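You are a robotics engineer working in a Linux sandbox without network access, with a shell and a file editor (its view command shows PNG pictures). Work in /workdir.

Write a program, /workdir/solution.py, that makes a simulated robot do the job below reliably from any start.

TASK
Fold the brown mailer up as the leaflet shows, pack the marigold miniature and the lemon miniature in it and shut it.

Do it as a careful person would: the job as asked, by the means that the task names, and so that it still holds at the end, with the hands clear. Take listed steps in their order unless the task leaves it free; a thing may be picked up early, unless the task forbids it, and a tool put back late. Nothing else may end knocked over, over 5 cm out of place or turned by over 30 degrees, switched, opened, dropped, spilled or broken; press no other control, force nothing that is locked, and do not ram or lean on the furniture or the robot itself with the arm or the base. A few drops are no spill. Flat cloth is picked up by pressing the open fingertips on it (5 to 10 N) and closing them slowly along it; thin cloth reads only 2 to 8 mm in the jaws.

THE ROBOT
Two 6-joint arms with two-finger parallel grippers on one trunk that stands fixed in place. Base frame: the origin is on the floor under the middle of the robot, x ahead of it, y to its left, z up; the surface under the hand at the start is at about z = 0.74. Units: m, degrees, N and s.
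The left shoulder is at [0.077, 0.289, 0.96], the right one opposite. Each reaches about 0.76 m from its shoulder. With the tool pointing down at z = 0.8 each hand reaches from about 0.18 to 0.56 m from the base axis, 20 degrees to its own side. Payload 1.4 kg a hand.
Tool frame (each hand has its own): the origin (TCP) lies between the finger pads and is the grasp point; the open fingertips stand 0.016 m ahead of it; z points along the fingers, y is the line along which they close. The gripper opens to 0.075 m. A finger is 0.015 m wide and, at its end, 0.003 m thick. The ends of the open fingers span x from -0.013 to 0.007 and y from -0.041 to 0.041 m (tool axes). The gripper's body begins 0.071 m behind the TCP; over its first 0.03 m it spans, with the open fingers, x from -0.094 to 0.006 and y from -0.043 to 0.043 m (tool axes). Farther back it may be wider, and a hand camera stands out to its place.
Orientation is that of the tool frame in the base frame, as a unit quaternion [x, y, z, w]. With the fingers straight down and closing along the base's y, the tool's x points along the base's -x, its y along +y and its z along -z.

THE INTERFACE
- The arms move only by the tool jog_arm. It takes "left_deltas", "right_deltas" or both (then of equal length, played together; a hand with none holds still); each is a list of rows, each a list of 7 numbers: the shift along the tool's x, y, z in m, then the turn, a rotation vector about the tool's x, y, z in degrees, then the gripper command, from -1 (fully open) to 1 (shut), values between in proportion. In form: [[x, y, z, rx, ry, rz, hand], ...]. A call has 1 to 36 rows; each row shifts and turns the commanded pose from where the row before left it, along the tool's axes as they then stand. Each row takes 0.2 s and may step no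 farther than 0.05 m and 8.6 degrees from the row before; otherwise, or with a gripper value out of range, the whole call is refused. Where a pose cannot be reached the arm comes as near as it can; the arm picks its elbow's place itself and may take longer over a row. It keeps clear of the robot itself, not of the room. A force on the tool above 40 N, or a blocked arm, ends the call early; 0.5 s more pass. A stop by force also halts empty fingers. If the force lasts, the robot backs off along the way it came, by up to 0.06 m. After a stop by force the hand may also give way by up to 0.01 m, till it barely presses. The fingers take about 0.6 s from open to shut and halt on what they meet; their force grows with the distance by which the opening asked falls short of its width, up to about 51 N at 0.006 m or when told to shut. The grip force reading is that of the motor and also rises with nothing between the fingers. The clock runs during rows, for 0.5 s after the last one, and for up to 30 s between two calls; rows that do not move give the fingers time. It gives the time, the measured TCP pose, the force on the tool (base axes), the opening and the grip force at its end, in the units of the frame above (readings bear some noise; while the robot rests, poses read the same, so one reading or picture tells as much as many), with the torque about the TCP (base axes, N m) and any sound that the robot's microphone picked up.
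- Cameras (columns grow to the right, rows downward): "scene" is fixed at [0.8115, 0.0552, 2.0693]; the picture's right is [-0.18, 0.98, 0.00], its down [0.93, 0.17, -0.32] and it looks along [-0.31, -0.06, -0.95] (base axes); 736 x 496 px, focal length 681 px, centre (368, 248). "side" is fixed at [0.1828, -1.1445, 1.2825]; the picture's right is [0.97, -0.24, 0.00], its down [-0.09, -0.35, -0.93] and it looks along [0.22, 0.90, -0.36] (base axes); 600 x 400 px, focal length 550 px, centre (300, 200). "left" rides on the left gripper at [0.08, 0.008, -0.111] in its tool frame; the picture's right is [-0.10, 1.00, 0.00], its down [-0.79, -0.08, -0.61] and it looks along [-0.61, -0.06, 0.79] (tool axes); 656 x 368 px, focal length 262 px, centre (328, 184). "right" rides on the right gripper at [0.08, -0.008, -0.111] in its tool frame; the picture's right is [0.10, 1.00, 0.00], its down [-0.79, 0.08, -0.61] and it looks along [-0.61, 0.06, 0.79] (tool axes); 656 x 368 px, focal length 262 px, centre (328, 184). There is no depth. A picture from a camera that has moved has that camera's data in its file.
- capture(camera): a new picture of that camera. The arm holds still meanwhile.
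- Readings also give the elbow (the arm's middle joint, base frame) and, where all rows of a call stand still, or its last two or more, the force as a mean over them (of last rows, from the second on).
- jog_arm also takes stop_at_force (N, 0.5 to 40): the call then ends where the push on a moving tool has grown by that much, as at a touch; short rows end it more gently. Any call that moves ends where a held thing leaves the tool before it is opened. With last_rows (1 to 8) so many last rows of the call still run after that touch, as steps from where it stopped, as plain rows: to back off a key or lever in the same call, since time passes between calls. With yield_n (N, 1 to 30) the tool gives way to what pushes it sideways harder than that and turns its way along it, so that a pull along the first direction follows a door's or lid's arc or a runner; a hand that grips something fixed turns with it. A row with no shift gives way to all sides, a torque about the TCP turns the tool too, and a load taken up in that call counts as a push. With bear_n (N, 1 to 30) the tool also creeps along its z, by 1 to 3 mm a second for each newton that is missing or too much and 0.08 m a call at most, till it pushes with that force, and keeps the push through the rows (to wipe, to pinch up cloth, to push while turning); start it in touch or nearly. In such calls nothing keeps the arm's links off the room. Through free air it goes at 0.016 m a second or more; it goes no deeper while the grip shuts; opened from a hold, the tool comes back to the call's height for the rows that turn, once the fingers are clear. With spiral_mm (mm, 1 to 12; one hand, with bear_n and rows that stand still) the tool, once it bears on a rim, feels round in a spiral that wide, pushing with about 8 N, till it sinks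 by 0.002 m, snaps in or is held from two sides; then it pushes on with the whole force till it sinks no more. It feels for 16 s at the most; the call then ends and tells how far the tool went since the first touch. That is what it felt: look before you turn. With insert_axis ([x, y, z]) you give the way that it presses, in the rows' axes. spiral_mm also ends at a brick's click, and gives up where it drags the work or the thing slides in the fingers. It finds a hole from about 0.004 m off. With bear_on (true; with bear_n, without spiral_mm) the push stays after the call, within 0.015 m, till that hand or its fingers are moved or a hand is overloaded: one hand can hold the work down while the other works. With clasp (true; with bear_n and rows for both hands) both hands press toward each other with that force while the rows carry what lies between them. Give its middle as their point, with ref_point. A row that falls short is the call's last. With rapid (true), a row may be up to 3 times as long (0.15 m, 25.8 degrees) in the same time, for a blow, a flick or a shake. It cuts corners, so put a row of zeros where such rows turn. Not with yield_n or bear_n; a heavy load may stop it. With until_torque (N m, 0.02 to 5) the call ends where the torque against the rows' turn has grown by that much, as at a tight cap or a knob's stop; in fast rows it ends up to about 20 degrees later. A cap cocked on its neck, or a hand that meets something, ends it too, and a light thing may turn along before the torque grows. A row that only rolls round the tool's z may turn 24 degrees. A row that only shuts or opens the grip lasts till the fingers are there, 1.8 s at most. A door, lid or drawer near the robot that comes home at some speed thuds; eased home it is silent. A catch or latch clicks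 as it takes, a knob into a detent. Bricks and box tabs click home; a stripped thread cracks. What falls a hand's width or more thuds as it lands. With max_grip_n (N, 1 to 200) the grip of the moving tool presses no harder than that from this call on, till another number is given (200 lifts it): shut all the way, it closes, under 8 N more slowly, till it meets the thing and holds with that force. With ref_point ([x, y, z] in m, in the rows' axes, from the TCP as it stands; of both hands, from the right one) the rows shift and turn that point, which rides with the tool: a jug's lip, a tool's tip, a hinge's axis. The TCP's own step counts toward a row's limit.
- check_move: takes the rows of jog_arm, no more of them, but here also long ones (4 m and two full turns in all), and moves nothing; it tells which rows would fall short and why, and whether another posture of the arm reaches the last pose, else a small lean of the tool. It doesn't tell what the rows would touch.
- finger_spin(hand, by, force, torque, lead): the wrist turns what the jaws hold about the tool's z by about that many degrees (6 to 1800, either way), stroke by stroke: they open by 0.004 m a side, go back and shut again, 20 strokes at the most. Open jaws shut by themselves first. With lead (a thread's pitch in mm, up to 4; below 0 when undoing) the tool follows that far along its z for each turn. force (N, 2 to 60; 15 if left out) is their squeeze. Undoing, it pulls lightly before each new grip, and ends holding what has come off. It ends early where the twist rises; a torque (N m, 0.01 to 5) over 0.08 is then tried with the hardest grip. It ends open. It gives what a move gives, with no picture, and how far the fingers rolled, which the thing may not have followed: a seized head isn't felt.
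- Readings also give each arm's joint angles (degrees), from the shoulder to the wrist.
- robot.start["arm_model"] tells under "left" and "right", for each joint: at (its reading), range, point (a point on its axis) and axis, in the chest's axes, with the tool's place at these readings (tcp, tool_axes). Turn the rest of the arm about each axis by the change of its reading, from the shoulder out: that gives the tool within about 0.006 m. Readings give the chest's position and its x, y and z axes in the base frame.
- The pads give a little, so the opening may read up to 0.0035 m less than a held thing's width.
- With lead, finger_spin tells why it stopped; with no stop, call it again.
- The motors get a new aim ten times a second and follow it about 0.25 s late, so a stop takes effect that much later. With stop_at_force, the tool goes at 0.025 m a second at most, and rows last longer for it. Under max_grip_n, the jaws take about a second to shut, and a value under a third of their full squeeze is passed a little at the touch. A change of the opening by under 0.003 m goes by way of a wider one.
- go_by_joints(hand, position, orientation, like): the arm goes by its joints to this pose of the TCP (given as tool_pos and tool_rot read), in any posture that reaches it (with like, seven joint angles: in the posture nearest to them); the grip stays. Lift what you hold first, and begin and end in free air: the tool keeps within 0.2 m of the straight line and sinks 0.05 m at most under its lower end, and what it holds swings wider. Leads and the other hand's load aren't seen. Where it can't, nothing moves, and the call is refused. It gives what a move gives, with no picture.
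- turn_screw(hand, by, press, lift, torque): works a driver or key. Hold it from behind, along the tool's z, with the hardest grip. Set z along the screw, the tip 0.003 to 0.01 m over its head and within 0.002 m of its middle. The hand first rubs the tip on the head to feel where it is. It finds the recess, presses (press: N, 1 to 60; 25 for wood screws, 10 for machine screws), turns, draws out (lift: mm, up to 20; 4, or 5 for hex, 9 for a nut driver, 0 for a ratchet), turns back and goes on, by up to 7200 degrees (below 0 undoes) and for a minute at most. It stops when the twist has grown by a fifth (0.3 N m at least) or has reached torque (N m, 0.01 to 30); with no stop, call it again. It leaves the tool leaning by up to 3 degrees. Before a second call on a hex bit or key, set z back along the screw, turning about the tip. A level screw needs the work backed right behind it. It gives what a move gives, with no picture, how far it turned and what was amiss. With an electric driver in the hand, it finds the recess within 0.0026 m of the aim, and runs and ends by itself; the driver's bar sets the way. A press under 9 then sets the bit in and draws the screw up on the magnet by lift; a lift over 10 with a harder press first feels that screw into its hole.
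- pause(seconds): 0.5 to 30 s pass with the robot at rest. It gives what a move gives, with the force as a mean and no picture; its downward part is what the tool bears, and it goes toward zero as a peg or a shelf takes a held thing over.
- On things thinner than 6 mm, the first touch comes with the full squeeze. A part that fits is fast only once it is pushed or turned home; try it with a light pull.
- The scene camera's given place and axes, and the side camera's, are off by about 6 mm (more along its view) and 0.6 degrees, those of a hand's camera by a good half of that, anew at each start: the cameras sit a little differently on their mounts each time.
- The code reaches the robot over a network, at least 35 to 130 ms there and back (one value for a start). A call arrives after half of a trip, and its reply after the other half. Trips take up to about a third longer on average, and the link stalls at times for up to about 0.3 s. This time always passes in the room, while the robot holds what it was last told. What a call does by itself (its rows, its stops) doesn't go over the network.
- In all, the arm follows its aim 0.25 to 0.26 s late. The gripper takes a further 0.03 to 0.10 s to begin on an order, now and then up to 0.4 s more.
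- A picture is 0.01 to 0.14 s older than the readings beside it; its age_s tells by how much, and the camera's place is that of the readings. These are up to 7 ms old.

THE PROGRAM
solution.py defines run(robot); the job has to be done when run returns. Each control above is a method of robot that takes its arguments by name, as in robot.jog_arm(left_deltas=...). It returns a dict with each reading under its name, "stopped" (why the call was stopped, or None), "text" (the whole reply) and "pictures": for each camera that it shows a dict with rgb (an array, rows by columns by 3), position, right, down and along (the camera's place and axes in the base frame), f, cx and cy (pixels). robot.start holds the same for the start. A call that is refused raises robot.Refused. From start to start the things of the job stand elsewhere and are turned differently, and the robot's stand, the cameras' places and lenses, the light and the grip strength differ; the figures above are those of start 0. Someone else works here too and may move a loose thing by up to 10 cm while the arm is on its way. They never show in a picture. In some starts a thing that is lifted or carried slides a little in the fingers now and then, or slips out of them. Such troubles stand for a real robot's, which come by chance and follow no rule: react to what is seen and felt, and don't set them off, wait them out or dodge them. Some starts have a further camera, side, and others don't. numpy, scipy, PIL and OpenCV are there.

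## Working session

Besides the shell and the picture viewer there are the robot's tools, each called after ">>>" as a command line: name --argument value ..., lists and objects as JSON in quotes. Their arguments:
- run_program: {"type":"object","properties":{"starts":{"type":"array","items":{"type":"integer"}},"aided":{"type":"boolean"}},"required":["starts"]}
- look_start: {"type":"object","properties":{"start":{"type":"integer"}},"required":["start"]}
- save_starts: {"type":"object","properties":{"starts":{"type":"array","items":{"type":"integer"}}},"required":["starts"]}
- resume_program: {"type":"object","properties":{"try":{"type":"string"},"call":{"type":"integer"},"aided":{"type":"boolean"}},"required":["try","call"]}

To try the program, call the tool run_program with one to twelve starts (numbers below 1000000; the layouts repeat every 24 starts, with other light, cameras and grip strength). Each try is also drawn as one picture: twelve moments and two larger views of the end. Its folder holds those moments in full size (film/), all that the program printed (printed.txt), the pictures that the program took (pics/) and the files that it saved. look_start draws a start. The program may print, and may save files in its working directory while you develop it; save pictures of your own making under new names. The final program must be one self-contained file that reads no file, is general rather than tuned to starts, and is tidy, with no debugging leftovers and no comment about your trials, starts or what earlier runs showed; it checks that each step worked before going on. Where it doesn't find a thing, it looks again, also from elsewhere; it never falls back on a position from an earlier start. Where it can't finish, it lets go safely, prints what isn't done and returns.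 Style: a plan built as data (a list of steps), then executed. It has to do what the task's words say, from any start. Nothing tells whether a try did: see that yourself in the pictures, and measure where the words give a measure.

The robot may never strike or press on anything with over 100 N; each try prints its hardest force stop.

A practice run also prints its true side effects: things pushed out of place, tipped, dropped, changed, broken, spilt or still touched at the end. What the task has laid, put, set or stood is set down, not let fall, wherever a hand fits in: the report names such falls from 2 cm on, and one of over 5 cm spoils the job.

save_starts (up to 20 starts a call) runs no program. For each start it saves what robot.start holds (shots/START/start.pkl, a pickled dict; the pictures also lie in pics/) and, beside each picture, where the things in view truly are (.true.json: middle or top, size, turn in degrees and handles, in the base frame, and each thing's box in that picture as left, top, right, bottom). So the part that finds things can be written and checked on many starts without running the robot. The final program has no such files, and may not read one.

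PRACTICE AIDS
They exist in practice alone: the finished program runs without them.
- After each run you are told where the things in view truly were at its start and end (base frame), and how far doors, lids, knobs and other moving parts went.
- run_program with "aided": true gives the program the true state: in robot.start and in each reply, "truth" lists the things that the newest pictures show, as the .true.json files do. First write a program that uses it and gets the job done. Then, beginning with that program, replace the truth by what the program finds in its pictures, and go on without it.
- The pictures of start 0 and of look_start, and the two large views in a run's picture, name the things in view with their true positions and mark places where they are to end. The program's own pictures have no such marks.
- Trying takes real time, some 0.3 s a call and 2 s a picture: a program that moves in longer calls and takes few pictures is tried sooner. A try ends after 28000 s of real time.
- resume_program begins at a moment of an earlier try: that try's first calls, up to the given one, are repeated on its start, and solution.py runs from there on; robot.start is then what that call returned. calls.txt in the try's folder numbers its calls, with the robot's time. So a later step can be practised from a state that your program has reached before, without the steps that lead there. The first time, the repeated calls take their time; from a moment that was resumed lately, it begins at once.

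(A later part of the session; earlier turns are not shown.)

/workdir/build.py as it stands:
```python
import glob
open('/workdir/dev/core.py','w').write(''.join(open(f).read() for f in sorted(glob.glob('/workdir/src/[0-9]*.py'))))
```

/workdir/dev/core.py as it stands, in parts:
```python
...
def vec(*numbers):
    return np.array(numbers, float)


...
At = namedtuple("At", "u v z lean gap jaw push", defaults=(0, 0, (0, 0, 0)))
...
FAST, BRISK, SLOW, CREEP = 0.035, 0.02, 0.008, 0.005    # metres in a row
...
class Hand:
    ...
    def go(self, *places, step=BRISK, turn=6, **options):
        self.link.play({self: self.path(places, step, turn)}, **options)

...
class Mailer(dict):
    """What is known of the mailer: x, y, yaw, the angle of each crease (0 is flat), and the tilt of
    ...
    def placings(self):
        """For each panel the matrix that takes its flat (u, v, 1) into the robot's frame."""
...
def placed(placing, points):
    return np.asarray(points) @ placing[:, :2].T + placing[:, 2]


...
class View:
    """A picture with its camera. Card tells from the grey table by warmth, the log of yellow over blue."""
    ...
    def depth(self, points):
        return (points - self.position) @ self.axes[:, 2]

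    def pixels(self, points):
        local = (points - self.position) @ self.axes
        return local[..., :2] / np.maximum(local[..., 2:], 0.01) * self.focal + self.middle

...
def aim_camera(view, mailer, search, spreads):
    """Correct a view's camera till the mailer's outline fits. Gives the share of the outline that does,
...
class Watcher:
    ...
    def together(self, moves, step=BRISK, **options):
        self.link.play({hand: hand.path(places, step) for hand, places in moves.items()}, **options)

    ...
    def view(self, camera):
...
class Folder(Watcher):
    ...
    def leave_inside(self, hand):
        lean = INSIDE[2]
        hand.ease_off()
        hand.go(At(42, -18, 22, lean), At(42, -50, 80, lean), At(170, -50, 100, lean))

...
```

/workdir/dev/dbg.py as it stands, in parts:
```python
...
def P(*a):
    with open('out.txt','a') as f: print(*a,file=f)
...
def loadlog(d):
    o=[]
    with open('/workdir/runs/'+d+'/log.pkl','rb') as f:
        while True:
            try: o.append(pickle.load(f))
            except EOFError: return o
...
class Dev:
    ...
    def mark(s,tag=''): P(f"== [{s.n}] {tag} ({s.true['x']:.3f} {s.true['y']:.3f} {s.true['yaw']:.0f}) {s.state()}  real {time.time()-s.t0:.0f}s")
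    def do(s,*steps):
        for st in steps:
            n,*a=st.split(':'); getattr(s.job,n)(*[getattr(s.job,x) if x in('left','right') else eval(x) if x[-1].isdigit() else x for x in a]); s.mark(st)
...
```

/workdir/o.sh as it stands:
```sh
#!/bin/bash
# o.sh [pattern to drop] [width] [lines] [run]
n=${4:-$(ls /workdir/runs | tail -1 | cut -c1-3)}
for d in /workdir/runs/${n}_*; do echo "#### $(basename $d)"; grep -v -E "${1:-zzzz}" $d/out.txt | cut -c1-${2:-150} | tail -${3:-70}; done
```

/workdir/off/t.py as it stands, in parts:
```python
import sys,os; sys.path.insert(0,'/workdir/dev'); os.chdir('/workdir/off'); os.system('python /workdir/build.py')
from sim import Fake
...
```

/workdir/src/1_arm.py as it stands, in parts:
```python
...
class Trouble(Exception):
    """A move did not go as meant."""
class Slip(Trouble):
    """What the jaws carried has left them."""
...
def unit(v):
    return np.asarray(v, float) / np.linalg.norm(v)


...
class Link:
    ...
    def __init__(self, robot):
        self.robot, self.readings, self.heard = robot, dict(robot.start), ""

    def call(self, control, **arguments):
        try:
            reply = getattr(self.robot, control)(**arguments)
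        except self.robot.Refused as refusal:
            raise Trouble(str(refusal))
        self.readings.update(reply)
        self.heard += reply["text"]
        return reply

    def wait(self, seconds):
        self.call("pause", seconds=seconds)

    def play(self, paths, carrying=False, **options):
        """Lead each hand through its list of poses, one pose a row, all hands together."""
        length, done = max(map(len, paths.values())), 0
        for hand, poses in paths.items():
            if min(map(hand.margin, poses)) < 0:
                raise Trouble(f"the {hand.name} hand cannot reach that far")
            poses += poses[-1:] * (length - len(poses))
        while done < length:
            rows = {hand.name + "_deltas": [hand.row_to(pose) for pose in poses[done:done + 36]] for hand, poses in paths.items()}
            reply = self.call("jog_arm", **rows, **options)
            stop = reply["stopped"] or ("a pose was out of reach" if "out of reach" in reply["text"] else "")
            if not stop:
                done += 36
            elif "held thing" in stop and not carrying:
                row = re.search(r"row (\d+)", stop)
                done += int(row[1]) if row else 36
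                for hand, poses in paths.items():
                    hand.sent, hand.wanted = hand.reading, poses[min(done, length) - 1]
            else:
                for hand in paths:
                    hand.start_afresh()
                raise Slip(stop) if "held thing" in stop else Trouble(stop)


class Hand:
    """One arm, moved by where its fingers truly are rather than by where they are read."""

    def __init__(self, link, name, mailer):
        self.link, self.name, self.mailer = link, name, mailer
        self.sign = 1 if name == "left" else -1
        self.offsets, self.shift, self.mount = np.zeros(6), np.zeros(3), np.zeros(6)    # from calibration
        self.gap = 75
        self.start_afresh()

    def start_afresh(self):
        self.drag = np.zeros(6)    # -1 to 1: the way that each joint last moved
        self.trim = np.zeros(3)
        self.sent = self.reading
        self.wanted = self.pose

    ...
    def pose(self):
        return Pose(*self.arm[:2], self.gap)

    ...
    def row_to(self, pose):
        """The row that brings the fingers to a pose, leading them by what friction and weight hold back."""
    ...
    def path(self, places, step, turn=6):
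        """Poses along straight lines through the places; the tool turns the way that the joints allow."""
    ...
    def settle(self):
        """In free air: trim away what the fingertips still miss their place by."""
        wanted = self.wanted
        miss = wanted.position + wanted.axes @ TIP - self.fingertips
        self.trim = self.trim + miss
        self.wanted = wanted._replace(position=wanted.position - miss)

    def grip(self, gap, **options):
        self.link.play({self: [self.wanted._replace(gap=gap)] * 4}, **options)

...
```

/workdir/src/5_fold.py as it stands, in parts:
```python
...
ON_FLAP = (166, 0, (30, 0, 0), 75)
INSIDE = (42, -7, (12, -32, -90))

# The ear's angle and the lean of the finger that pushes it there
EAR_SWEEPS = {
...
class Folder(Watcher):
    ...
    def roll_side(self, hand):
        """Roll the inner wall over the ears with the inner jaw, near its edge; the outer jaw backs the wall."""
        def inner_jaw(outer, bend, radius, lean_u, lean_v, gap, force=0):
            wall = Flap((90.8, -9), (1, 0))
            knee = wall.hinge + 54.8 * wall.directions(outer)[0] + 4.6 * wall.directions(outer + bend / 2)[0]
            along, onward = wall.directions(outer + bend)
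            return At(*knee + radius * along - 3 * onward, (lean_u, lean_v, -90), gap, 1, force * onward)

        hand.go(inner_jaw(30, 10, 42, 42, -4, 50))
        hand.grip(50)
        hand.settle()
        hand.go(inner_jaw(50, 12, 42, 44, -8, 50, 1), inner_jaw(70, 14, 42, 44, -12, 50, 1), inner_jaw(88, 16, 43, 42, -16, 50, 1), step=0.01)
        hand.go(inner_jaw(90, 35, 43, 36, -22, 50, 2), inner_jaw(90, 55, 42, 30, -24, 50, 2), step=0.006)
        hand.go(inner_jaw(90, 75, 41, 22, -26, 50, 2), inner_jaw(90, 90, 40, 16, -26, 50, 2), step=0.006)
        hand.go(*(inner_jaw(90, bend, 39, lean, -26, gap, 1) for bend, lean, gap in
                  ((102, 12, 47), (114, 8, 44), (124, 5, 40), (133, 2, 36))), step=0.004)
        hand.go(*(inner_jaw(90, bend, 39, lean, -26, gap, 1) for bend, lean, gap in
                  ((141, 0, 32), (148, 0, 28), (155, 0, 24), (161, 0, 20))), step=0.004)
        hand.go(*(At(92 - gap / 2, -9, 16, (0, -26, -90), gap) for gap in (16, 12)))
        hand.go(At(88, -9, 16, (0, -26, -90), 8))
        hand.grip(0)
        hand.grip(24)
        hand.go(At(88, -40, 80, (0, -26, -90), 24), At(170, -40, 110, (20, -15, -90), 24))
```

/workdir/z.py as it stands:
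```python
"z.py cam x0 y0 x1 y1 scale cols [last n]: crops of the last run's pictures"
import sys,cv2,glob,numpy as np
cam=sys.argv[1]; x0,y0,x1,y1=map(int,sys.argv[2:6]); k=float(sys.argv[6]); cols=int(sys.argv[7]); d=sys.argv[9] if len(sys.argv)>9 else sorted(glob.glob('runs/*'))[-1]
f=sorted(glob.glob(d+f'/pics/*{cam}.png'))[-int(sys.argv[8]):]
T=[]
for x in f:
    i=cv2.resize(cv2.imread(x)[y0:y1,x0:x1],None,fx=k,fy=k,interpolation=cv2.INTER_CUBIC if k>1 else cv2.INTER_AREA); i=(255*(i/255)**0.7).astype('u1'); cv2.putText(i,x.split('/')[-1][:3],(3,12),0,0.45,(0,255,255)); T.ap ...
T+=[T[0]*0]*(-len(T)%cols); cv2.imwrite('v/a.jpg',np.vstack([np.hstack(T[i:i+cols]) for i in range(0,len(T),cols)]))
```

```bash
cd /workdir; cat > off/rect.py <<'E'
import sys,glob,json; sys.path.insert(0,'/workdir/dev')
from dbg import *
T=[]
for run in ('056_start4','056_start0','056_start12'):
    L=loadlog(run); e=[e for e in L if e['control']=='cal'][0]; m=Mailer(e['mailer'])
    us,vs=np.arange(70,215,0.2),np.arange(-60,60,0.2)
    for sgn,cam in((1,'right'),(-1,'left')):
        acc=[];W=[]
        for f in sorted(glob.glob(f'runs/{run}/pics/*.png')):
            if not f.endswith(('left.png','right.png')) or '/000_' in f: continue
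            p=json.load(open(f[:-3]+'json')); p['rgb']=cv2.imread(f)[...,::-1]; v=View(p)
            try: sh,_=aim_camera(v,m,10,vec(5,5,5,.02,.02,.02))
            except Exception as x: continue
            if sh<0.45: continue
            G=np.stack(np.meshgrid(sgn*us,vs),-1); X=placed(m.placings()['base'],G)+[0,0,0.00075]; px=v.pixels(X).astype('f4')
            im=cv2.remap(v.rgb.astype('f4'),px[...,0],px[...,1],cv2.INTER_CUBIC); w=(im.mean(2)>1)/v.depth(X)**4*(v.depth(X)>0)*(np.abs(unit(v.position-X[300,80])[2])**4)
            w=w*(cv2.GaussianBlur(im.mean(2),(0,0),12)>70); acc.append(im*w[...,None]); W.append(w)
        if acc: T.append((sum(acc)/(sum(W)[...,None]+1e-9)).clip(0,255).astype('u1')[...,::-1]); print(run,sgn,len(acc))
    if len(T)>=2: break
for t in T:
    for u in range(70,215,10): cv2.line(t,(int((u-70)*5),0),(int((u-70)*5),10),(0,0,255)); cv2.putText(t,str(u),(int((u-70)*5),22),0,0.35,(0,0,255))
cv2.imwrite('v/a.jpg',np.hstack(T[:2]))
g=T[0].mean(2)[[*range(130,190),*range(410,470)]].mean(0); print([(round(u,1),int(x)) for u,x in zip(us[50:130:2],g[50:130:2])])
g=T[1].mean(2)[[*range(130,190),*range(410,470)]].mean(0); print([(round(u,1),int(x)) for u,x in zip(us[50:130:2],g[50:130:2])])
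E
python off/rect.py 2>&1 | sed 's/np.float64//g'
```

```text
056_start4 1 17
056_start4 -1 17
Traceback (most recent call last):
  File "/workdir/off/rect.py", line 21, in <module>
    for u in range(70,215,10): cv2.line(t,(int((u-70)*5),0),(int((u-70)*5),10),(0,0,255)); cv2.putText(t,str(u),(int((u-70)*5),22),0,0.35,(0,0,255))
                               ~~~~~~~~^^^^^^^^^^^^^^^^^^^^^^^^^^^^^^^^^^^^^^^^^^^^^^^^^^
cv2.error: OpenCV(4.12.0) :-1: error: (-5:Bad argument) in function 'line'
> Overload resolution failed:
>  - Layout of the output array img is incompatible with cv::Mat
>  - Expected Ptr<cv::UMat> for argument 'img'
```

View /workdir/v/a.jpg

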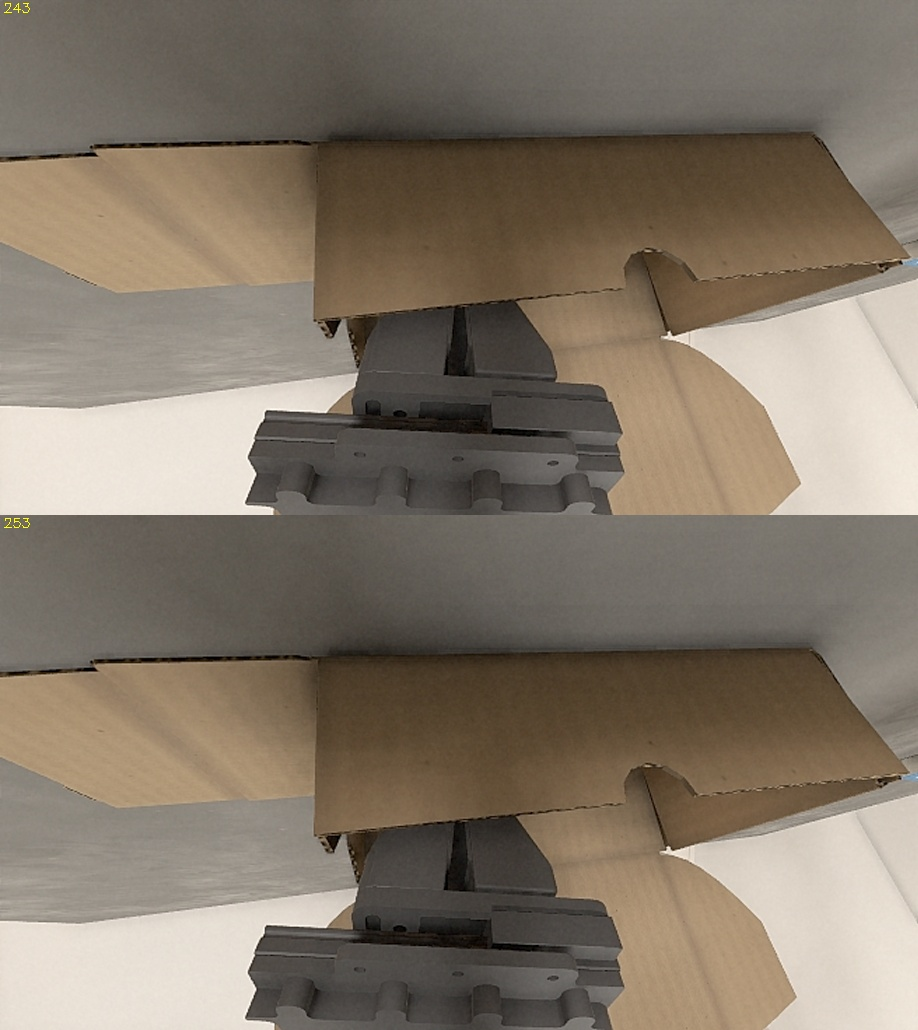

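```bash
cd /workdir; sed -i 's/\[...,::-1\]); print(run/[...,::-1].copy()); print(run/' off/rect.py; python off/rect.py 2>&1 | sed 's/np.float64//g; s/[()]//g'
```

```text
056_start4 1 17
056_start4 -1 17
[80.0, 117, 80.4, 117, 80.8, 117, 81.2, 117, 81.6, 116, 82.0, 116, 82.4, 117, 82.8, 118, 83.2, 114, 83.6, 102, 84.0, 93, 84.4, 88, 84.8, 82, 85.2, 78, 85.6, 77, 86.0, 77, 86.4, 76, 86.8, 78, 87.2, 84, 87.6, 93, 88.0, 100, 88.4, 105, 88.8, 107, 89.2, 106, 89.6, 106, 90.0, 107, 90.4, 108, 90.8, 110, 91.2, 111, 91.6, 112, 92.0, 113, 92.4, 113, 92.8, 114, 93.2, 115, 93.6, 115, 94.0, 116, 94.4, 117, 94.8, 118, 95.2, 119, 95.6, 120]
[80.0, 114, 80.4, 114, 80.8, 115, 81.2, 115, 81.6, 116, 82.0, 117, 82.4, 118, 82.8, 119, 83.2, 120, 83.6, 117, 84.0, 107, 84.4, 91, 84.8, 76, 85.2, 69, 85.6, 71, 86.0, 75, 86.4, 77, 86.8, 75, 87.2, 73, 87.6, 81, 88.0, 95, 88.4, 104, 88.8, 108, 89.2, 109, 89.6, 108, 90.0, 105, 90.4, 104, 90.8, 104, 91.2, 104, 91.6, 105, 92.0, 106, 92.4, 108, 92.8, 109, 93.2, 110, 93.6, 111, 94.0, 111, 94.4, 112, 94.8, 112, 95.2, 112, 95.6, 113]
```

View /workdir/v/a.jpg

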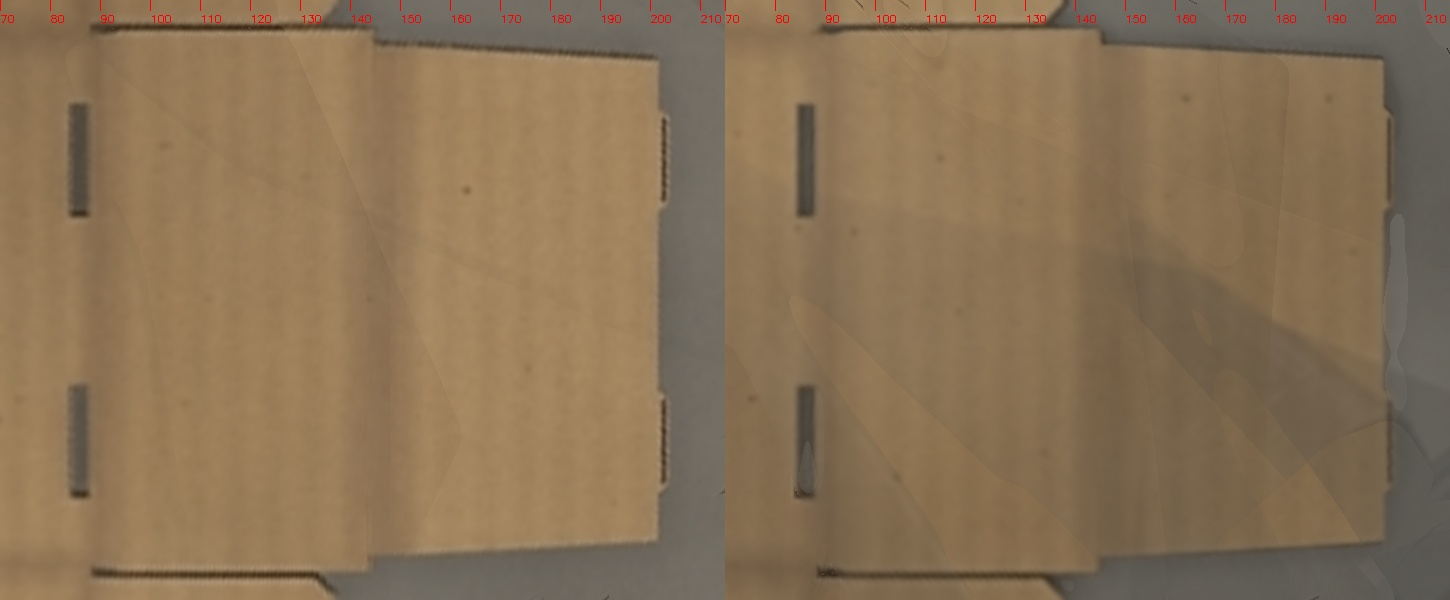

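```bash
cd /workdir; cat > solution.py <<'E'
import sys; sys.path.insert(0,'/workdir/dev')
from dbg import *
@guard
def run(robot):
    d=Dev(robot,('061_start4',197),truth='only'); j=d.job; h=j.left
    lean=(0,-20,-90)
    h.go(At(120,-9,90,lean),At(85.5,-9,75,lean)); h.settle()
    for u in (85.5,83):
        h.go(At(u,-9,60,lean),step=CREEP)
        for f in (5,12,22):
            h.go(At(u,-9,56,lean,push=(0,0,-f)),step=CREEP); P('      ',[round(d.true['left '+k],1) for k in('outer','top','inner')])
        h.go(At(u,-9,66,lean),step=SLOW)
    h.go(At(170,-40,110,(20,-15,-90)))
    j.leave_inside(j.right)
    for at in (At(-60,0,85,(25,0,0),75),At(-30,-20,70,(20,-20,-40),75)):
        j.right.go(at); j.view('right')
    d.mark()
E
```

```text
(no output)
```

>>> resume_program --try "061_start4" --call 197 --aided true

```text
start 4: the program ran to its end; ended at 454 s after 18 calls; force stops 0; side effects: none; picture: runs/063_start4/film.png
truly, at the start (base frame, m): brown mailer middle [0.454, 0.009, 0.741], turned -48.0 degrees; marigold miniature middle [0.494, 0.405, 0.748], turned 73.0 degrees; brown mailer inside top [0.457, 0.012, 0.742], turned -48.0 degrees; lemon miniature middle [0.462, -0.319, 0.748], turned -31.0 degrees; brown mailer front wall middle [0.394, -0.045, 0.741], turned to 0.0 degrees (shut 90.0, open 0.0); brown mailer left front ear middle [0.32, 0.038, 0.741], turned to -0.0 degrees (shut 90.0, open 0.0); brown mailer right front ear middle [0.47, -0.127, 0.741], turned to -0.0 degrees (shut 90.0, open 0.0); brown mailer left inner wall middle [0.335, 0.139, 0.741], turned to 0.0 degrees (shut 90.0, open 0.0); brown mailer left wall top middle [0.354, 0.118, 0.741], turned to 0.0 degrees (shut 90.0, open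 0.0); brown mailer left outer wall middle [0.374, 0.096, 0.741], turned to -0.0 degrees (shut 90.0, open 0.0); brown mailer left back ear middle [0.437, 0.145, 0.741], turned to 0.0 degrees (shut 90.0, open 0.0); brown mailer right outer wall middle [0.533, -0.078, 0.741], turned to -0.0 degrees (shut 90.0, open 0.0); brown mailer right wall top middle [0.553, -0.1, 0.741], turned to 0.0 degrees (shut 90.0, open 0.0); brown mailer right inner wall middle [0.572, -0.121, 0.741], turned to 0.0 degrees (shut 90.0, open 0.0); brown mailer back wall middle [0.513, 0.063, 0.741], turned to -0.0 degrees (shut 90.0, open 0.0); brown mailer left lid wing middle [0.504, 0.193, 0.741], turned to 0.0 degrees (shut 90.0, open 0.0)
truly, at the end (base frame, m): brown mailer middle [0.433, -0.009, 0.741], turned -86.0 degrees; marigold miniature middle [0.494, 0.405, 0.748], turned 73.0 degrees; brown mailer inside top [0.437, -0.009, 0.742], turned -86.0 degrees; lemon miniature middle [0.462, -0.319, 0.748], turned -31.0 degrees; brown mailer lid middle [0.501, -0.004, 0.846], turned to 7.7 degrees (shut 90.0, open 0.0); brown mailer left inner wall middle [0.426, 0.089, 0.796], turned to 61.5 degrees (shut 90.0, open 0.0); brown mailer left lid wing middle [0.493, 0.098, 0.848], turned to 1.0 degrees (shut 90.0, open 0.0); brown mailer tuck flap middle [0.507, -0.004, 0.922], turned to -1.1 degrees (shut 90.0, open 0.0); brown mailer left wall top middle [0.424, 0.115, 0.786], turned to 50.2 degrees (shut 90.0, open 0.0); brown mailer left front ear middle [0.394, 0.078, 0.768], turned to 87.5 degrees (shut 90.0, open 0.0); brown mailer left back ear middle [0.462, 0.083, 0.771], turned to 86.5 degrees (shut 90.0, open 0.0); brown mailer front wall middle [0.377, -0.013, 0.768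], turned to 85.0 degrees (shut 90.0, open 0.0); brown mailer back wall middle [0.492, -0.005, 0.768], turned to 78.2 degrees (shut 90.0, open 0.0); brown mailer left outer wall middle [0.425, 0.099, 0.762], turned to 51.4 degrees (shut 90.0, open 0.0); brown mailer right lid wing middle [0.508, -0.106, 0.848], turned to 0.8 degrees (shut 90.0, open 0.0); brown mailer right front ear middle [0.406, -0.101, 0.768], turned to 87.0 degrees (shut 90.0, open 0.0)
truly, parts that move: brown mailer front wall turns from 90 (shut) to 0 (open) degrees: 0 at the start, 0 to 85.1 on the way, 85 at the end; brown mailer left front ear turns from 90 (shut) to 0 (open) degrees: -0 at the start, -0 to 89.5 on the way, 87.5 at the end; brown mailer right front ear turns from 90 (shut) to 0 (open) degrees: -0 at the start, -0 to 87 on the way, 87 at the end; brown mailer left inner wall turns from 90 (shut) to 0 (open) degrees: 0 at the start, 0 to 105.6 on the way, 61.5 at the end; brown mailer left wall top turns from 90 (shut) to 0 (open) degrees: 0 at the start, 0 to 73.4 on the way, 50.2 at the end; brown mailer left outer wall turns from 90 (shut) to 0 (open) degrees: -0 at the start, -0 to 89.6 on the way, 51.4 at the end; brown mailer left back ear turns from 90 (shut) to 0 (open) degrees: 0 at the start, 0 to 89.4 on the way, 86.5 at the end; brown mailer right outer wall turns from 90 (shut) to 0 (open) degrees: -0 at the start, -0 to 0.1 on the way, 0.1 at the end
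```

```bash
cd /workdir; ./o.sh '^$' 200 34; python z.py right 100 0 556 300 2 2 2
```

```text
#### 063_start4
[198 429s] : F=85 B=85 L=8 lfe=90 lbe=89 lo=90 lt=73 li=106 rfe=87 rbe=89 l(84 -9 74.1) F(5 -5 -1)
[199 431s] :  l(88 -11 61.0) F(-2 1 2)
[200 432s] :  l(87 -12 57.2) F(1 -2 6)
       [89.6, 73.2, 105.5]
[201 433s] :  l(88 -11 56.1) F(-2 2 13)
       [89.6, 73.3, 105.3]
[202 434s] :  l(89 -14 54.8) F(2 -1 19)
       [89.6, 73.4, 105.3]
[203 435s] :  l(86 -8 67.8) F(1 1 -4)
[204 436s] :  l(85 -9 62.1) F(2 -0 3)
[205 437s] :  l(85 -12 57.1) F(1 1 9)
       [89.6, 73.2, 105.4]
[206 438s] :  l(84 -13 55.4) F(-0 3 12)
       [89.6, 73.3, 105.3]
[207 440s] :  l(86 -14 53.6) F(-1 2 18)
       [89.6, 73.4, 105.3]
[208 441s] :  l(83 -10 67.3) F(-2 3 -2)
[209 443s] :  l(173 -41 108.8) F(-2 6 0)
[210 445s] ease_off<leave_inside: lbe=86 lo=51 lt=50 li=62 box(0 4 2 t0) r(18 26 48.8) F(-1 2 -4)
[211 448s] leave_inside:  box(0 4 2 t0) r(157 -29 109.2) F(-1 5 -1)
[212 452s] : B=78 box(0 4 2 t0) r(-75 27 127.9) F(5 -7 -0) o74.9
[214 454s] :  box(0 4 2 t0) r(-43 5 105.2) F(-4 6 -1) o74.9
== [215]  (0.442 -0.006 -86) F=85 B=78 L=8 lfe=88 lbe=86 lo=51 lt=50 li=62 rfe=87 rbe=89  real 63s
```

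View /workdir/v/a.jpg

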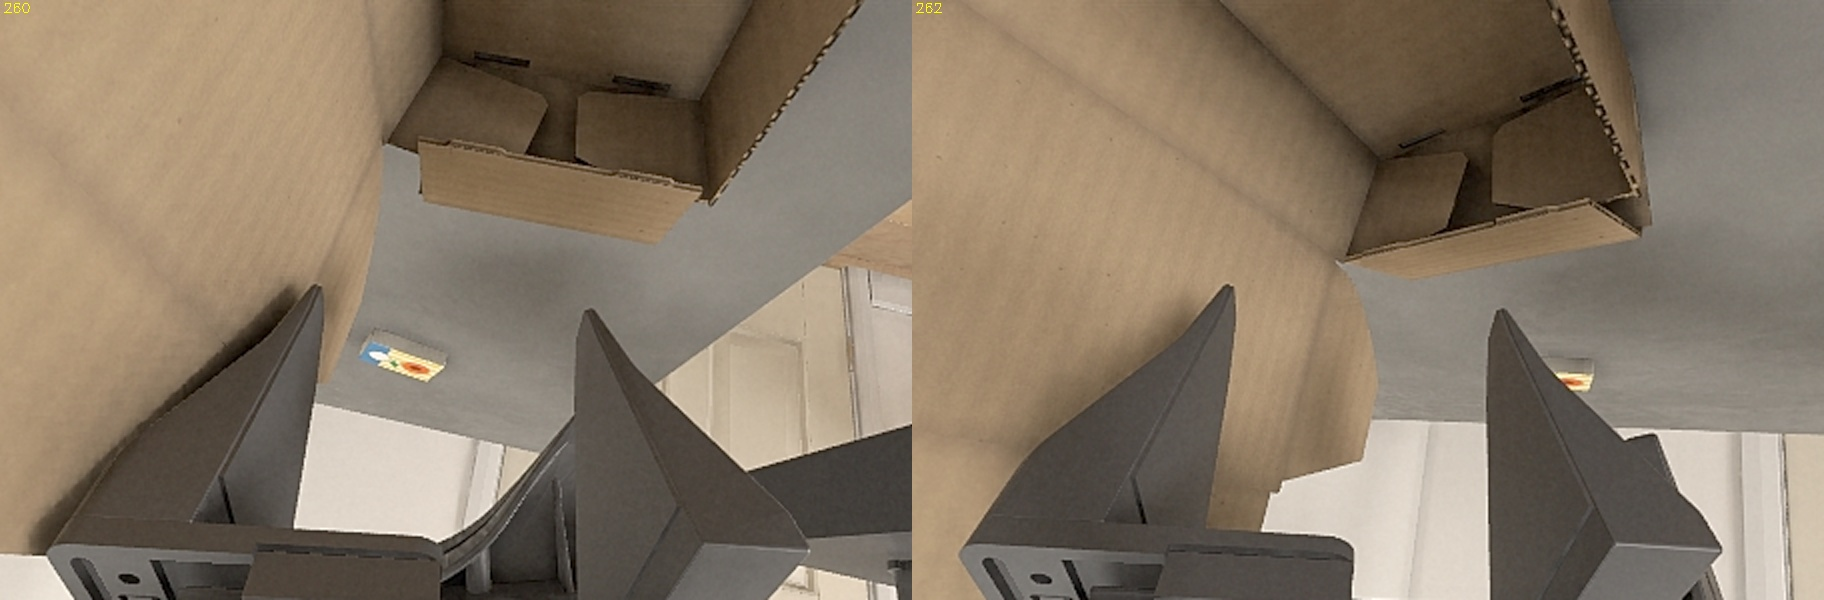

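```bash
cd /workdir; python - <<'E'
import sys; sys.path.insert(0,'dev')
from dbg import *
for e in loadlog('061_start4'):
    if e['n']>=190 and e['control']!='look': r=e['readings']; print(e['n'],r['right_tool_pos'],r['right_ft_force'],r['left_grasp_force'],r['left_opening'],[t['now'] for k in('outer wall','wall top','inner wall') for t in r['truth'] if t['name'].endswith('left '+k)],[t['centre'] for t in r['truth'] if t['name']=='brown mailer'])
E
```

```text
190 [0.4092, -0.0576, 0.7521] [1.0, 0.2, 16.7] 0.5 0.0501 [88.2, 74.5, 12.9] [[0.429, -0.009, 0.741]]
191 [0.4092, -0.0575, 0.7521] [1.4, 1.2, 16.6] 0.0 0.0363 [90.2, 94.8, 34.7] [[0.429, -0.009, 0.741]]
192 [0.4092, -0.0576, 0.7521] [1.1, 0.4, 17.0] 0.1 0.0197 [90.2, 98.7, 62.7] [[0.429, -0.009, 0.741]]
193 [0.4122, -0.0553, 0.7549] [-0.9, -0.7, 6.2] 3.4 0.0125 [89.6, 80.1, 90.6] [[0.429, -0.009, 0.741]]
194 [0.4131, -0.0551, 0.7558] [-0.6, -0.3, 2.7] 0.0 0.0087 [89.6, 73.1, 105.8] [[0.429, -0.009, 0.741]]
195 [0.4133, -0.055, 0.756] [-1.5, -1.0, 1.9] 54.2 0.0055 [89.7, 73.9, 106.4] [[0.43, -0.009, 0.741]]
196 [0.4133, -0.055, 0.756] [-1.2, -0.6, 2.2] 0.1 0.0235 [89.6, 73.2, 105.6] [[0.43, -0.009, 0.741]]
197 [0.4134, -0.0549, 0.7561] [-0.1, -1.3, 1.7] 0.1 0.0235 [73.1, 105.6] [[0.43, -0.009, 0.741]]
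198 [0.4134, -0.0549, 0.7561] [-0.1, -1.3, 1.7] 0.1 0.0235 [73.1, 105.6] [[0.43, -0.009, 0.741]]
```

```bash
cd /workdir; python - <<'E'
s=open('src/1_arm.py').read()
a=s.index('    def play(self, paths'); b=s.index('class Hand:')
s=s[:a]+'''    def play(self, paths, carrying=False, **options):
        """Lead each hand through its list of poses, one pose a row, all hands together."""
        for hand, poses in paths.items():
            if min(map(hand.margin, poses)) < 0:
                raise Trouble(f"the {hand.name} hand cannot reach that far")
        while paths:
            length = min(36, max(map(len, paths.values())))
            paths = {hand: poses + poses[-1:] * (length - len(poses)) for hand, poses in paths.items()}
            rows = {hand.name + "_deltas": [hand.row_to(pose) for pose in poses[:length]] for hand, poses in paths.items()}
            reply = self.call("jog_arm", **rows, **options)
            stop = reply["stopped"] or ("a pose was out of reach" if "out of reach" in reply["text"] else "")
            if not stop:
                paths = {hand: poses[length:] for hand, poses in paths.items() if poses[length:]}
            elif "held thing" in stop and not carrying:    # card that springs from the jaws; both hands must aim anew
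                row = re.search(r"row (\\d+)", stop)
                paths = {hand: paths[hand][int(row[1]) - 1 if row else 0:] if hand in paths else [hand.wanted] * 2 for hand in self.hands}
                for hand, poses in paths.items():
                    hand.sent, hand.wanted = hand.reading, poses[0]
            else:
                for hand in self.hands:
                    hand.start_afresh()
                raise Slip(stop) if "held thing" in stop else Trouble(stop)


'''+s[b:]
s=s.replace('self.robot, self.readings, self.heard = robot, dict(robot.start), ""','self.robot, self.readings, self.heard, self.hands = robot, dict(robot.start), "", []')
s=s.replace('''        self.gap = 75
        self.start_afresh()''','''        self.gap = 75
        self.start_afresh()
        link.hands.append(self)''')
open('src/1_arm.py','w').write(s)
E
python build.py
cat > solution.py <<'E'
import sys; sys.path.insert(0,'/workdir/dev')
from dbg import *
@guard
def run(robot):
    d=Dev(robot,('061_start4',194),truth='only'); j=d.job; h=j.left
    for k in j.hands: k.sent=k.reading
    j.right.go(j.right.wanted)
    def show(): P('      ',[round(d.true['left '+k],1) for k in('outer','top','inner')],j.link.readings['left_grasp_force'])
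    lean=(0,-26,-90)
    show()
    h.go(At(88.5,-9,16,lean,8.7)); h.grip(0,max_grip_n=6); show()
    j.link.wait(2); show()
    for f in (5,10,16):
        h.go(At(88.5,-9,16,lean,0,push=(0,0,-f)),step=CREEP); show()
    h.go(At(88.5,-9,14,lean,0),step=CREEP); show()
    h.grip(0,max_grip_n=200); show()
    h.go(At(88.5,-9,14,lean,0,push=(0,0,-20)),step=CREEP); show()
    h.go(At(88.5,-9,14,lean,0),step=CREEP); show()
    h.grip(24); show()
    j.link.wait(2); show()
E
```

```text
(no output)
```

>>> resume_program --try "061_start4" --call 194 --aided true

```text
start 4: the program ran to its end; ended at 443 s after 13 calls; force stops 0; side effects: mailer is still touched; picture: runs/064_start4/film.png
truly, at the start (base frame, m): brown mailer middle [0.454, 0.009, 0.741], turned -48.0 degrees; marigold miniature middle [0.494, 0.405, 0.748], turned 73.0 degrees; brown mailer inside top [0.457, 0.012, 0.742], turned -48.0 degrees; lemon miniature middle [0.462, -0.319, 0.748], turned -31.0 degrees; brown mailer front wall middle [0.394, -0.045, 0.741], turned to 0.0 degrees (shut 90.0, open 0.0); brown mailer left front ear middle [0.32, 0.038, 0.741], turned to -0.0 degrees (shut 90.0, open 0.0); brown mailer right front ear middle [0.47, -0.127, 0.741], turned to -0.0 degrees (shut 90.0, open 0.0); brown mailer left inner wall middle [0.335, 0.139, 0.741], turned to 0.0 degrees (shut 90.0, open 0.0); brown mailer left wall top middle [0.354, 0.118, 0.741], turned to 0.0 degrees (shut 90.0, open 0.0); brown mailer left outer wall middle [0.374, 0.096, 0.741], turned to -0.0 degrees (shut 90.0, open 0.0); brown mailer left back ear middle [0.437, 0.145, 0.741], turned to 0.0 degrees (shut 90.0, open 0.0); brown mailer right outer wall middle [0.533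, -0.078, 0.741], turned to -0.0 degrees (shut 90.0, open 0.0); brown mailer right wall top middle [0.553, -0.1, 0.741], turned to 0.0 degrees (shut 90.0, open 0.0); brown mailer right inner wall middle [0.572, -0.121, 0.741], turned to 0.0 degrees (shut 90.0, open 0.0); brown mailer back wall middle [0.513, 0.063, 0.741], turned to -0.0 degrees (shut 90.0, open 0.0); brown mailer left lid wing middle [0.504, 0.193, 0.741], turned to 0.0 degrees (shut 90.0, open 0.0)
truly, at the end (base frame, m): brown mailer middle [0.429, -0.009, 0.741], turned -88.0 degrees; marigold miniature middle [0.494, 0.405, 0.748], turned 73.0 degrees; brown mailer inside top [0.433, -0.009, 0.742], turned -88.0 degrees; lemon miniature middle [0.462, -0.319, 0.748], turned -31.0 degrees; brown mailer left front ear middle [0.394, 0.079, 0.768], turned to 89.4 degrees (shut 90.0, open 0.0); brown mailer left inner wall middle [0.427, 0.077, 0.769], turned to 92.3 degrees (shut 90.0, open 0.0); brown mailer left outer wall middle [0.427, 0.082, 0.768], turned to 89.5 degrees (shut 90.0, open 0.0); brown mailer left wall top middle [0.427, 0.08, 0.795], turned to 88.1 degrees (shut 90.0, open 0.0); brown mailer right front ear middle [0.399, -0.1, 0.768], turned to 87.0 degrees (shut 90.0, open 0.0); brown mailer left back ear middle [0.459, 0.08, 0.768], turned to 89.4 degrees (shut 90.0, open 0.0); brown mailer front wall middle [0.374, -0.011, 0.768], turned to 85.1 degrees (shut 90.0, open 0.0); brown mailer right back ear middle [0.464, -0.097, 0.768], turned to 88.9 degrees (shut 90.0, open 0.0); brown mailer right outer wall middle [0.433, -0.127, 0.741], turned to 0.1 degrees (shut 90.0, open 0.0); brown mailer back wall middle [0.485, -0.007, 0.768], turned to 85.0 degrees (shut 90.0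, open 0.0); brown mailer right wall top middle [0.434, -0.156, 0.741], turned to -0.0 degrees (shut 90.0, open 0.0); brown mailer left lid wing middle [0.481, 0.095, 0.849], turned to 1.0 degrees (shut 90.0, open 0.0)
truly, parts that move: brown mailer front wall turns from 90 (shut) to 0 (open) degrees: 0 at the start, 0 to 85.3 on the way, 85.1 at the end; brown mailer left front ear turns from 90 (shut) to 0 (open) degrees: -0 at the start, -0 to 90 on the way, 89.4 at the end; brown mailer right front ear turns from 90 (shut) to 0 (open) degrees: -0 at the start, -0 to 87.1 on the way, 87 at the end; brown mailer left inner wall turns from 90 (shut) to 0 (open) degrees: 0 at the start, -0.2 to 106.1 on the way, 92.3 at the end; brown mailer left wall top turns from 90 (shut) to 0 (open) degrees: 0 at the start, 0 to 98.7 on the way, 88.1 at the end; brown mailer left outer wall turns from 90 (shut) to 0 (open) degrees: -0 at the start, -0 to 90.5 on the way, 89.5 at the end; brown mailer left back ear turns from 90 (shut) to 0 (open) degrees: 0 at the start, 0 to 90.4 on the way, 89.4 at the end; brown mailer right outer wall turns from 90 (shut) to 0 (open) degrees: -0 at the start, -0 to 0.1 on the way, 0.1 at the end
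```

```bash
cd /workdir; ./o.sh '^$' 200 44
```

```text
#### 064_start4
[195 423s] : F=85 B=85 L=7 lfe=90 lbe=90 lo=90 lt=73 li=106 rfe=87 rbe=89 r(41 -13 2.7) F(-1 2 13)
       [89.6, 73.1, 105.8] 0.1
[196 424s] :  l(88 -9 18.3) F(3 -4 2) o8.7
[197 426s] grip:  l(88 -9 18.1) F(2 -5 4) o6.3
       [89.7, 74.2, 106.1] 7.0
[198 428s]  wait: 
       [89.7, 74.2, 106.0] 6.9
[199 429s] : lt=82 li=98 l(88 -10 17.2) F(3 -5 11) o6.4
       [89.6, 82.4, 98.1] 8.1
   >> ['heard: click, click']
[200 430s] : lt=88 li=92 l(87 -11 15.0) F(-1 2 11) o6.6
       [89.5, 88.2, 92.3] 8.7
[201 431s] :  l(88 -12 13.9) F(1 -1 11) o6.4
       [89.5, 88.2, 92.3] 8.3
[202 433s] :  l(87 -10 15.7) F(5 -5 1) o6.4
       [89.5, 88.2, 92.3] 7.5
[203 434s] grip:  l(88 -10 15.6) F(-1 1 0) o5.6
       [89.5, 88.2, 92.4] 54.1
[204 437s] :  l(90 -15 11.4) F(-4 2 19) o5.6
       [89.5, 88.1, 92.5] 54.2
[205 439s] :  l(88 -10 15.5) F(-2 1 0) o5.6
       [89.7, 88.2, 92.3] 53.6
[206 441s] grip:  l(88 -8 15.8) F(-1 0 1) o23.7
       [89.5, 88.1, 92.3] 0.0
[207 443s]  wait: 
       [89.5, 88.1, 92.3] 0.1
```

```bash
cd /workdir
python - <<'E'
s=open('src/5_fold.py').read()
a=s.index('        hand.go(*(At(92 - gap / 2, -9, 16')
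s=s[:a]+'''        hand.go(*(At(92.5 - gap / 2, -9, 16, ASTRIDE_WALL, gap) for gap in (16, 12, 9)))

    def lock_side(self, hand):
        """Squeeze the doubled wall lightly and draw it down, till its tabs click into their slots."""
        astride, clicks = At(88.5, -9, 16, ASTRIDE_WALL), self.link.clicks
        for squeeze in (6, 12, 6):
            hand.go(astride._replace(gap=10))
            hand.grip(0, max_grip_n=squeeze)
            hand.go(astride._replace(push=(0, 0, -squeeze - 6)), step=0.003)
            hand.go(astride, step=SLOW)
            if self.link.clicks > clicks:
                break
        hand.grip(24, max_grip_n=200)
        hand.go(At(88, -40, 80, ASTRIDE_WALL, 24), At(170, -40, 110, (20, -15, -90), 24))
        return self.link.clicks > clicks
'''
s=s.replace("INSIDE = (42, -7, (12, -32, -90))\n","INSIDE = (42, -7, (12, -32, -90))\nASTRIDE_WALL = (0, -26, -90)\n")
open('src/5_fold.py','w').write(s)
s=open('src/1_arm.py').read()
s=s.replace('self.robot, self.readings, self.heard, self.hands = robot, dict(robot.start), "", []','self.robot, self.readings, self.clicks, self.hands = robot, dict(robot.start), 0, []')
s=s.replace('self.heard += reply["text"]','self.clicks += reply["text"].count("click")')
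open('src/1_arm.py','w').write(s)
E
python build.py
cat > solution.py <<'E'
import sys; sys.path.insert(0,'/workdir/dev')
from dbg import *
@guard
def run(robot):
    d=Dev(robot,('064_start4',207),truth='only'); j=d.job; h=j.left
    h.go(At(88, -40, 80, ASTRIDE_WALL, 24), At(170, -40, 110, (20, -15, -90), 24))
    d.do('leave_inside:right','look','hold_inside:left','look','lift_side:right','raise_side:right','roll_side:right','lock_side:right','leave_inside:left','look')
E
```

```text
(no output)
```

>>> resume_program --try "064_start4" --call 207 --aided true

```text
start 4: the program ran to its end; ended at 539 s after 54 calls; force stops 0; side effects: none; picture: runs/065_start4/film.png
truly, at the start (base frame, m): brown mailer middle [0.454, 0.009, 0.741], turned -48.0 degrees; marigold miniature middle [0.494, 0.405, 0.748], turned 73.0 degrees; brown mailer inside top [0.457, 0.012, 0.742], turned -48.0 degrees; lemon miniature middle [0.462, -0.319, 0.748], turned -31.0 degrees; brown mailer front wall middle [0.394, -0.045, 0.741], turned to 0.0 degrees (shut 90.0, open 0.0); brown mailer left front ear middle [0.32, 0.038, 0.741], turned to -0.0 degrees (shut 90.0, open 0.0); brown mailer right front ear middle [0.47, -0.127, 0.741], turned to -0.0 degrees (shut 90.0, open 0.0); brown mailer left inner wall middle [0.335, 0.139, 0.741], turned to 0.0 degrees (shut 90.0, open 0.0); brown mailer left wall top middle [0.354, 0.118, 0.741], turned to 0.0 degrees (shut 90.0, open 0.0); brown mailer left outer wall middle [0.374, 0.096, 0.741], turned to -0.0 degrees (shut 90.0, open 0.0); brown mailer left back ear middle [0.437, 0.145, 0.741], turned to 0.0 degrees (shut 90.0, open 0.0); brown mailer right outer wall middle [0.533, -0.078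, 0.741], turned to -0.0 degrees (shut 90.0, open 0.0); brown mailer right wall top middle [0.553, -0.1, 0.741], turned to 0.0 degrees (shut 90.0, open 0.0); brown mailer right inner wall middle [0.572, -0.121, 0.741], turned to 0.0 degrees (shut 90.0, open 0.0); brown mailer back wall middle [0.513, 0.063, 0.741], turned to -0.0 degrees (shut 90.0, open 0.0); brown mailer left lid wing middle [0.504, 0.193, 0.741], turned to 0.0 degrees (shut 90.0, open 0.0)
truly, at the end (base frame, m): brown mailer middle [0.43, -0.01, 0.741], turned -88.0 degrees; marigold miniature middle [0.494, 0.405, 0.748], turned 73.0 degrees; brown mailer inside top [0.434, -0.01, 0.742], turned -88.0 degrees; lemon miniature middle [0.462, -0.319, 0.748], turned -31.0 degrees; brown mailer left wall top middle [0.426, 0.079, 0.795], turned to 87.5 degrees (shut 90.0, open 0.0); brown mailer right lid wing middle [0.488, -0.11, 0.849], turned to 0.7 degrees (shut 90.0, open 0.0); brown mailer left front ear middle [0.395, 0.077, 0.767], turned to 89.4 degrees (shut 90.0, open 0.0); brown mailer right inner wall middle [0.436, -0.186, 0.741], turned to -0.3 degrees (shut 90.0, open 0.0); brown mailer right front ear middle [0.402, -0.101, 0.767], turned to 87.2 degrees (shut 90.0, open 0.0); brown mailer left outer wall middle [0.426, 0.081, 0.768], turned to 89.5 degrees (shut 90.0, open 0.0); brown mailer left lid wing middle [0.48, 0.095, 0.849], turned to 0.9 degrees (shut 90.0, open 0.0); brown mailer right wall top middle [0.435, -0.157, 0.741], turned to -0.4 degrees (shut 90.0, open 0.0); brown mailer left inner wall middle [0.426, 0.076, 0.769], turned to 91.8 degrees (shut 90.0, open 0.0); brown mailer right outer wall middle [0.434, -0.128, 0.741], turned to 0.4 degrees (shut 90.0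, open 0.0); brown mailer right back ear middle [0.466, -0.097, 0.768], turned to 88.8 degrees (shut 90.0, open 0.0); brown mailer left back ear middle [0.459, 0.08, 0.768], turned to 89.4 degrees (shut 90.0, open 0.0)
truly, parts that move: brown mailer front wall turns from 90 (shut) to 0 (open) degrees: 0 at the start, 0 to 87.9 on the way, 87.3 at the end; brown mailer left front ear turns from 90 (shut) to 0 (open) degrees: -0 at the start, -0 to 89.5 on the way, 89.4 at the end; brown mailer right front ear turns from 90 (shut) to 0 (open) degrees: -0 at the start, -0 to 90.3 on the way, 87.2 at the end; brown mailer left inner wall turns from 90 (shut) to 0 (open) degrees: 0 at the start, 0 to 106.1 on the way, 91.8 at the end; brown mailer left wall top turns from 90 (shut) to 0 (open) degrees: 0 at the start, 0 to 88.2 on the way, 87.5 at the end; brown mailer left outer wall turns from 90 (shut) to 0 (open) degrees: -0 at the start, -0 to 89.7 on the way, 89.5 at the end; brown mailer left back ear turns from 90 (shut) to 0 (open) degrees: 0 at the start, 0 to 89.4 on the way, 89.4 at the end; brown mailer right outer wall turns from 90 (shut) to 0 (open) degrees: -0 at the start, -0 to 0.5 on the way, 0.4 at the end
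```

```bash
cd /workdir; ./o.sh 'feel<|^==.*look' 170 64
```

```text
#### 065_start4
[208 446s] : F=85 B=85 L=9 lfe=89 lbe=89 lo=90 lt=88 li=92 rfe=87 rbe=89 l(172 -42 108.7) F(-2 5 -0) o23.7
[209 448s] ease_off<leave_inside:  r(40 -7 17.6) F(-0 -1 -5)
[210 451s] leave_inside:  r(170 -48 100.7) F(-1 4 -2)
== [210] leave_inside:right (0.438 -0.006 -88) F=85 B=85 L=9 lfe=89 lbe=89 lo=90 lt=88 li=92 rfe=87 rbe=89  real 18s
[212 454s] hold_inside:  l(45 -22 22.1) F(2 -4 2)
[217 460s] hold_down<hold_inside:  l(41 -11 0.3) F(-3 3 13)
== [217] hold_inside:left (0.439 -0.007 -88) F=85 B=85 L=9 lfe=89 lbe=89 lo=90 lt=88 li=92 rfe=87 rbe=89  real 36s
[219 462s] lift_side:  r(227 9 80.7) F(-1 -5 1)
[220 464s] lift_edge<lift_side:  r(215 2 32.5) F(0 -0 3)
[227 472s] lift_edge<lift_side:  r(200 1 -0.7) F(8 6 4)
[228 473s] lift_edge<lift_side:  r(200 1 -1.3) F(2 -3 6)
[229 477s] lift_edge<lift_side:  r(158 1 77.5) F(-1 1 -4)
[230 481s] lift_edge<lift_side wait: 
[231 483s] lift_edge<lift_side:  r(233 -1 52.7) F(0 -1 2)
== [231] lift_side:right (0.439 -0.007 -88) F=85 B=85 L=9 lfe=89 lbe=89 lo=90 lt=88 li=92 rfe=87 rbe=89  real 96s
[232 485s] raise_side:  r(222 -10 16.5) F(-1 -1 2)
[233 486s] raise_side:  r(180 -8 12.9) F(1 7 -3)
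[234 489s] raise_side:  r(94 -12 81.0) F(1 7 -3)
[235 493s] raise_side wait: 
[236 495s] raise_side:  r(175 -7 51.5) F(-2 -5 2)
== [236] raise_side:right (0.439 -0.007 -88) F=85 B=85 L=9 lfe=89 lbe=89 lo=90 lt=88 li=92 rfe=87 rbe=89  real 122s
[237 496s] roll_side:  r(193 -9 39.3) F(-2 -6 2) o49.8
[238 497s] grip<roll_side:  r(193 -9 39.0) F(-2 -5 2) o49.8
[239 500s] roll_side:  r(102 -7 85.1) F(1 6 -3) o49.8
[240 502s] roll_side:  r(77 -9 71.2) F(-0 4 -2) o49.8
[241 504s] roll_side:  r(73 -10 52.7) F(3 -6 1) o49.8
[242 506s] roll_side:  r(77 -9 30.0) F(4 -5 1) o35.8
[243 507s] roll_side:  r(85 -10 18.5) F(1 -2 3) o19.7
[244 509s] roll_side:  r(87 -8 15.0) F(-3 5 -3) o9.0
== [244] roll_side:right (0.439 -0.007 -88) F=85 B=85 L=9 lfe=89 lbe=89 lo=90 lt=88 li=92 rfe=87 rbe=89  real 153s
[245 510s] lock_side:  r(88 -8 15.1) F(-3 4 -2) o9.0
[246 512s] grip<lock_side: rfe=90 r(87 -8 15.2) F(-0 -2 0) o1.7
[247 514s] lock_side:  r(88 -9 12.2) F(0 -2 7) o1.8
[248 515s] lock_side:  r(87 -8 14.0) F(0 -1 -4) o1.8
[249 517s] lock_side: rfe=87 r(87 -8 13.3) F(1 -2 -0) o9.7
[250 518s] grip<lock_side: rfe=90 r(86 -8 13.4) F(0 -3 -0) o1.5
[251 521s] lock_side: F=88 r(88 -9 11.4) F(-2 5 9) o1.7
[252 523s] lock_side:  r(86 -8 13.9) F(0 -1 -3) o1.7
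[253 524s] lock_side: rfe=87 r(89 -5 16.0) F(-1 1 -5) o9.2
[254 526s] grip<lock_side:  r(87 -4 16.6) F(-4 2 -1) o0.8
[255 528s] lock_side: rfe=90 r(88 -6 15.7) F(-2 1 8) o1.0
[256 529s] lock_side:  r(88 -4 17.6) F(-1 -2 1) o1.0
[257 531s] grip<lock_side: rfe=87 r(89 -4 17.5) F(-3 3 -3) o23.9
[258 533s] lock_side:  r(173 -36 109.6) F(-1 6 -0) o23.9
== [258] lock_side:right (0.439 -0.007 -88) F=87 B=85 L=9 lfe=89 lbe=89 lo=90 lt=88 li=92 rfe=87 rbe=89  real 207s
[259 535s] ease_off<leave_inside:  l(38 -6 16.2) F(0 2 -5)
[260 539s] leave_inside:  l(169 -50 100.1) F(-2 5 -0)
== [260] leave_inside:left (0.439 -0.007 -88) F=87 B=85 L=9 lfe=89 lbe=89 lo=90 lt=88 li=92 rfe=87 rbe=89  real 213s
```

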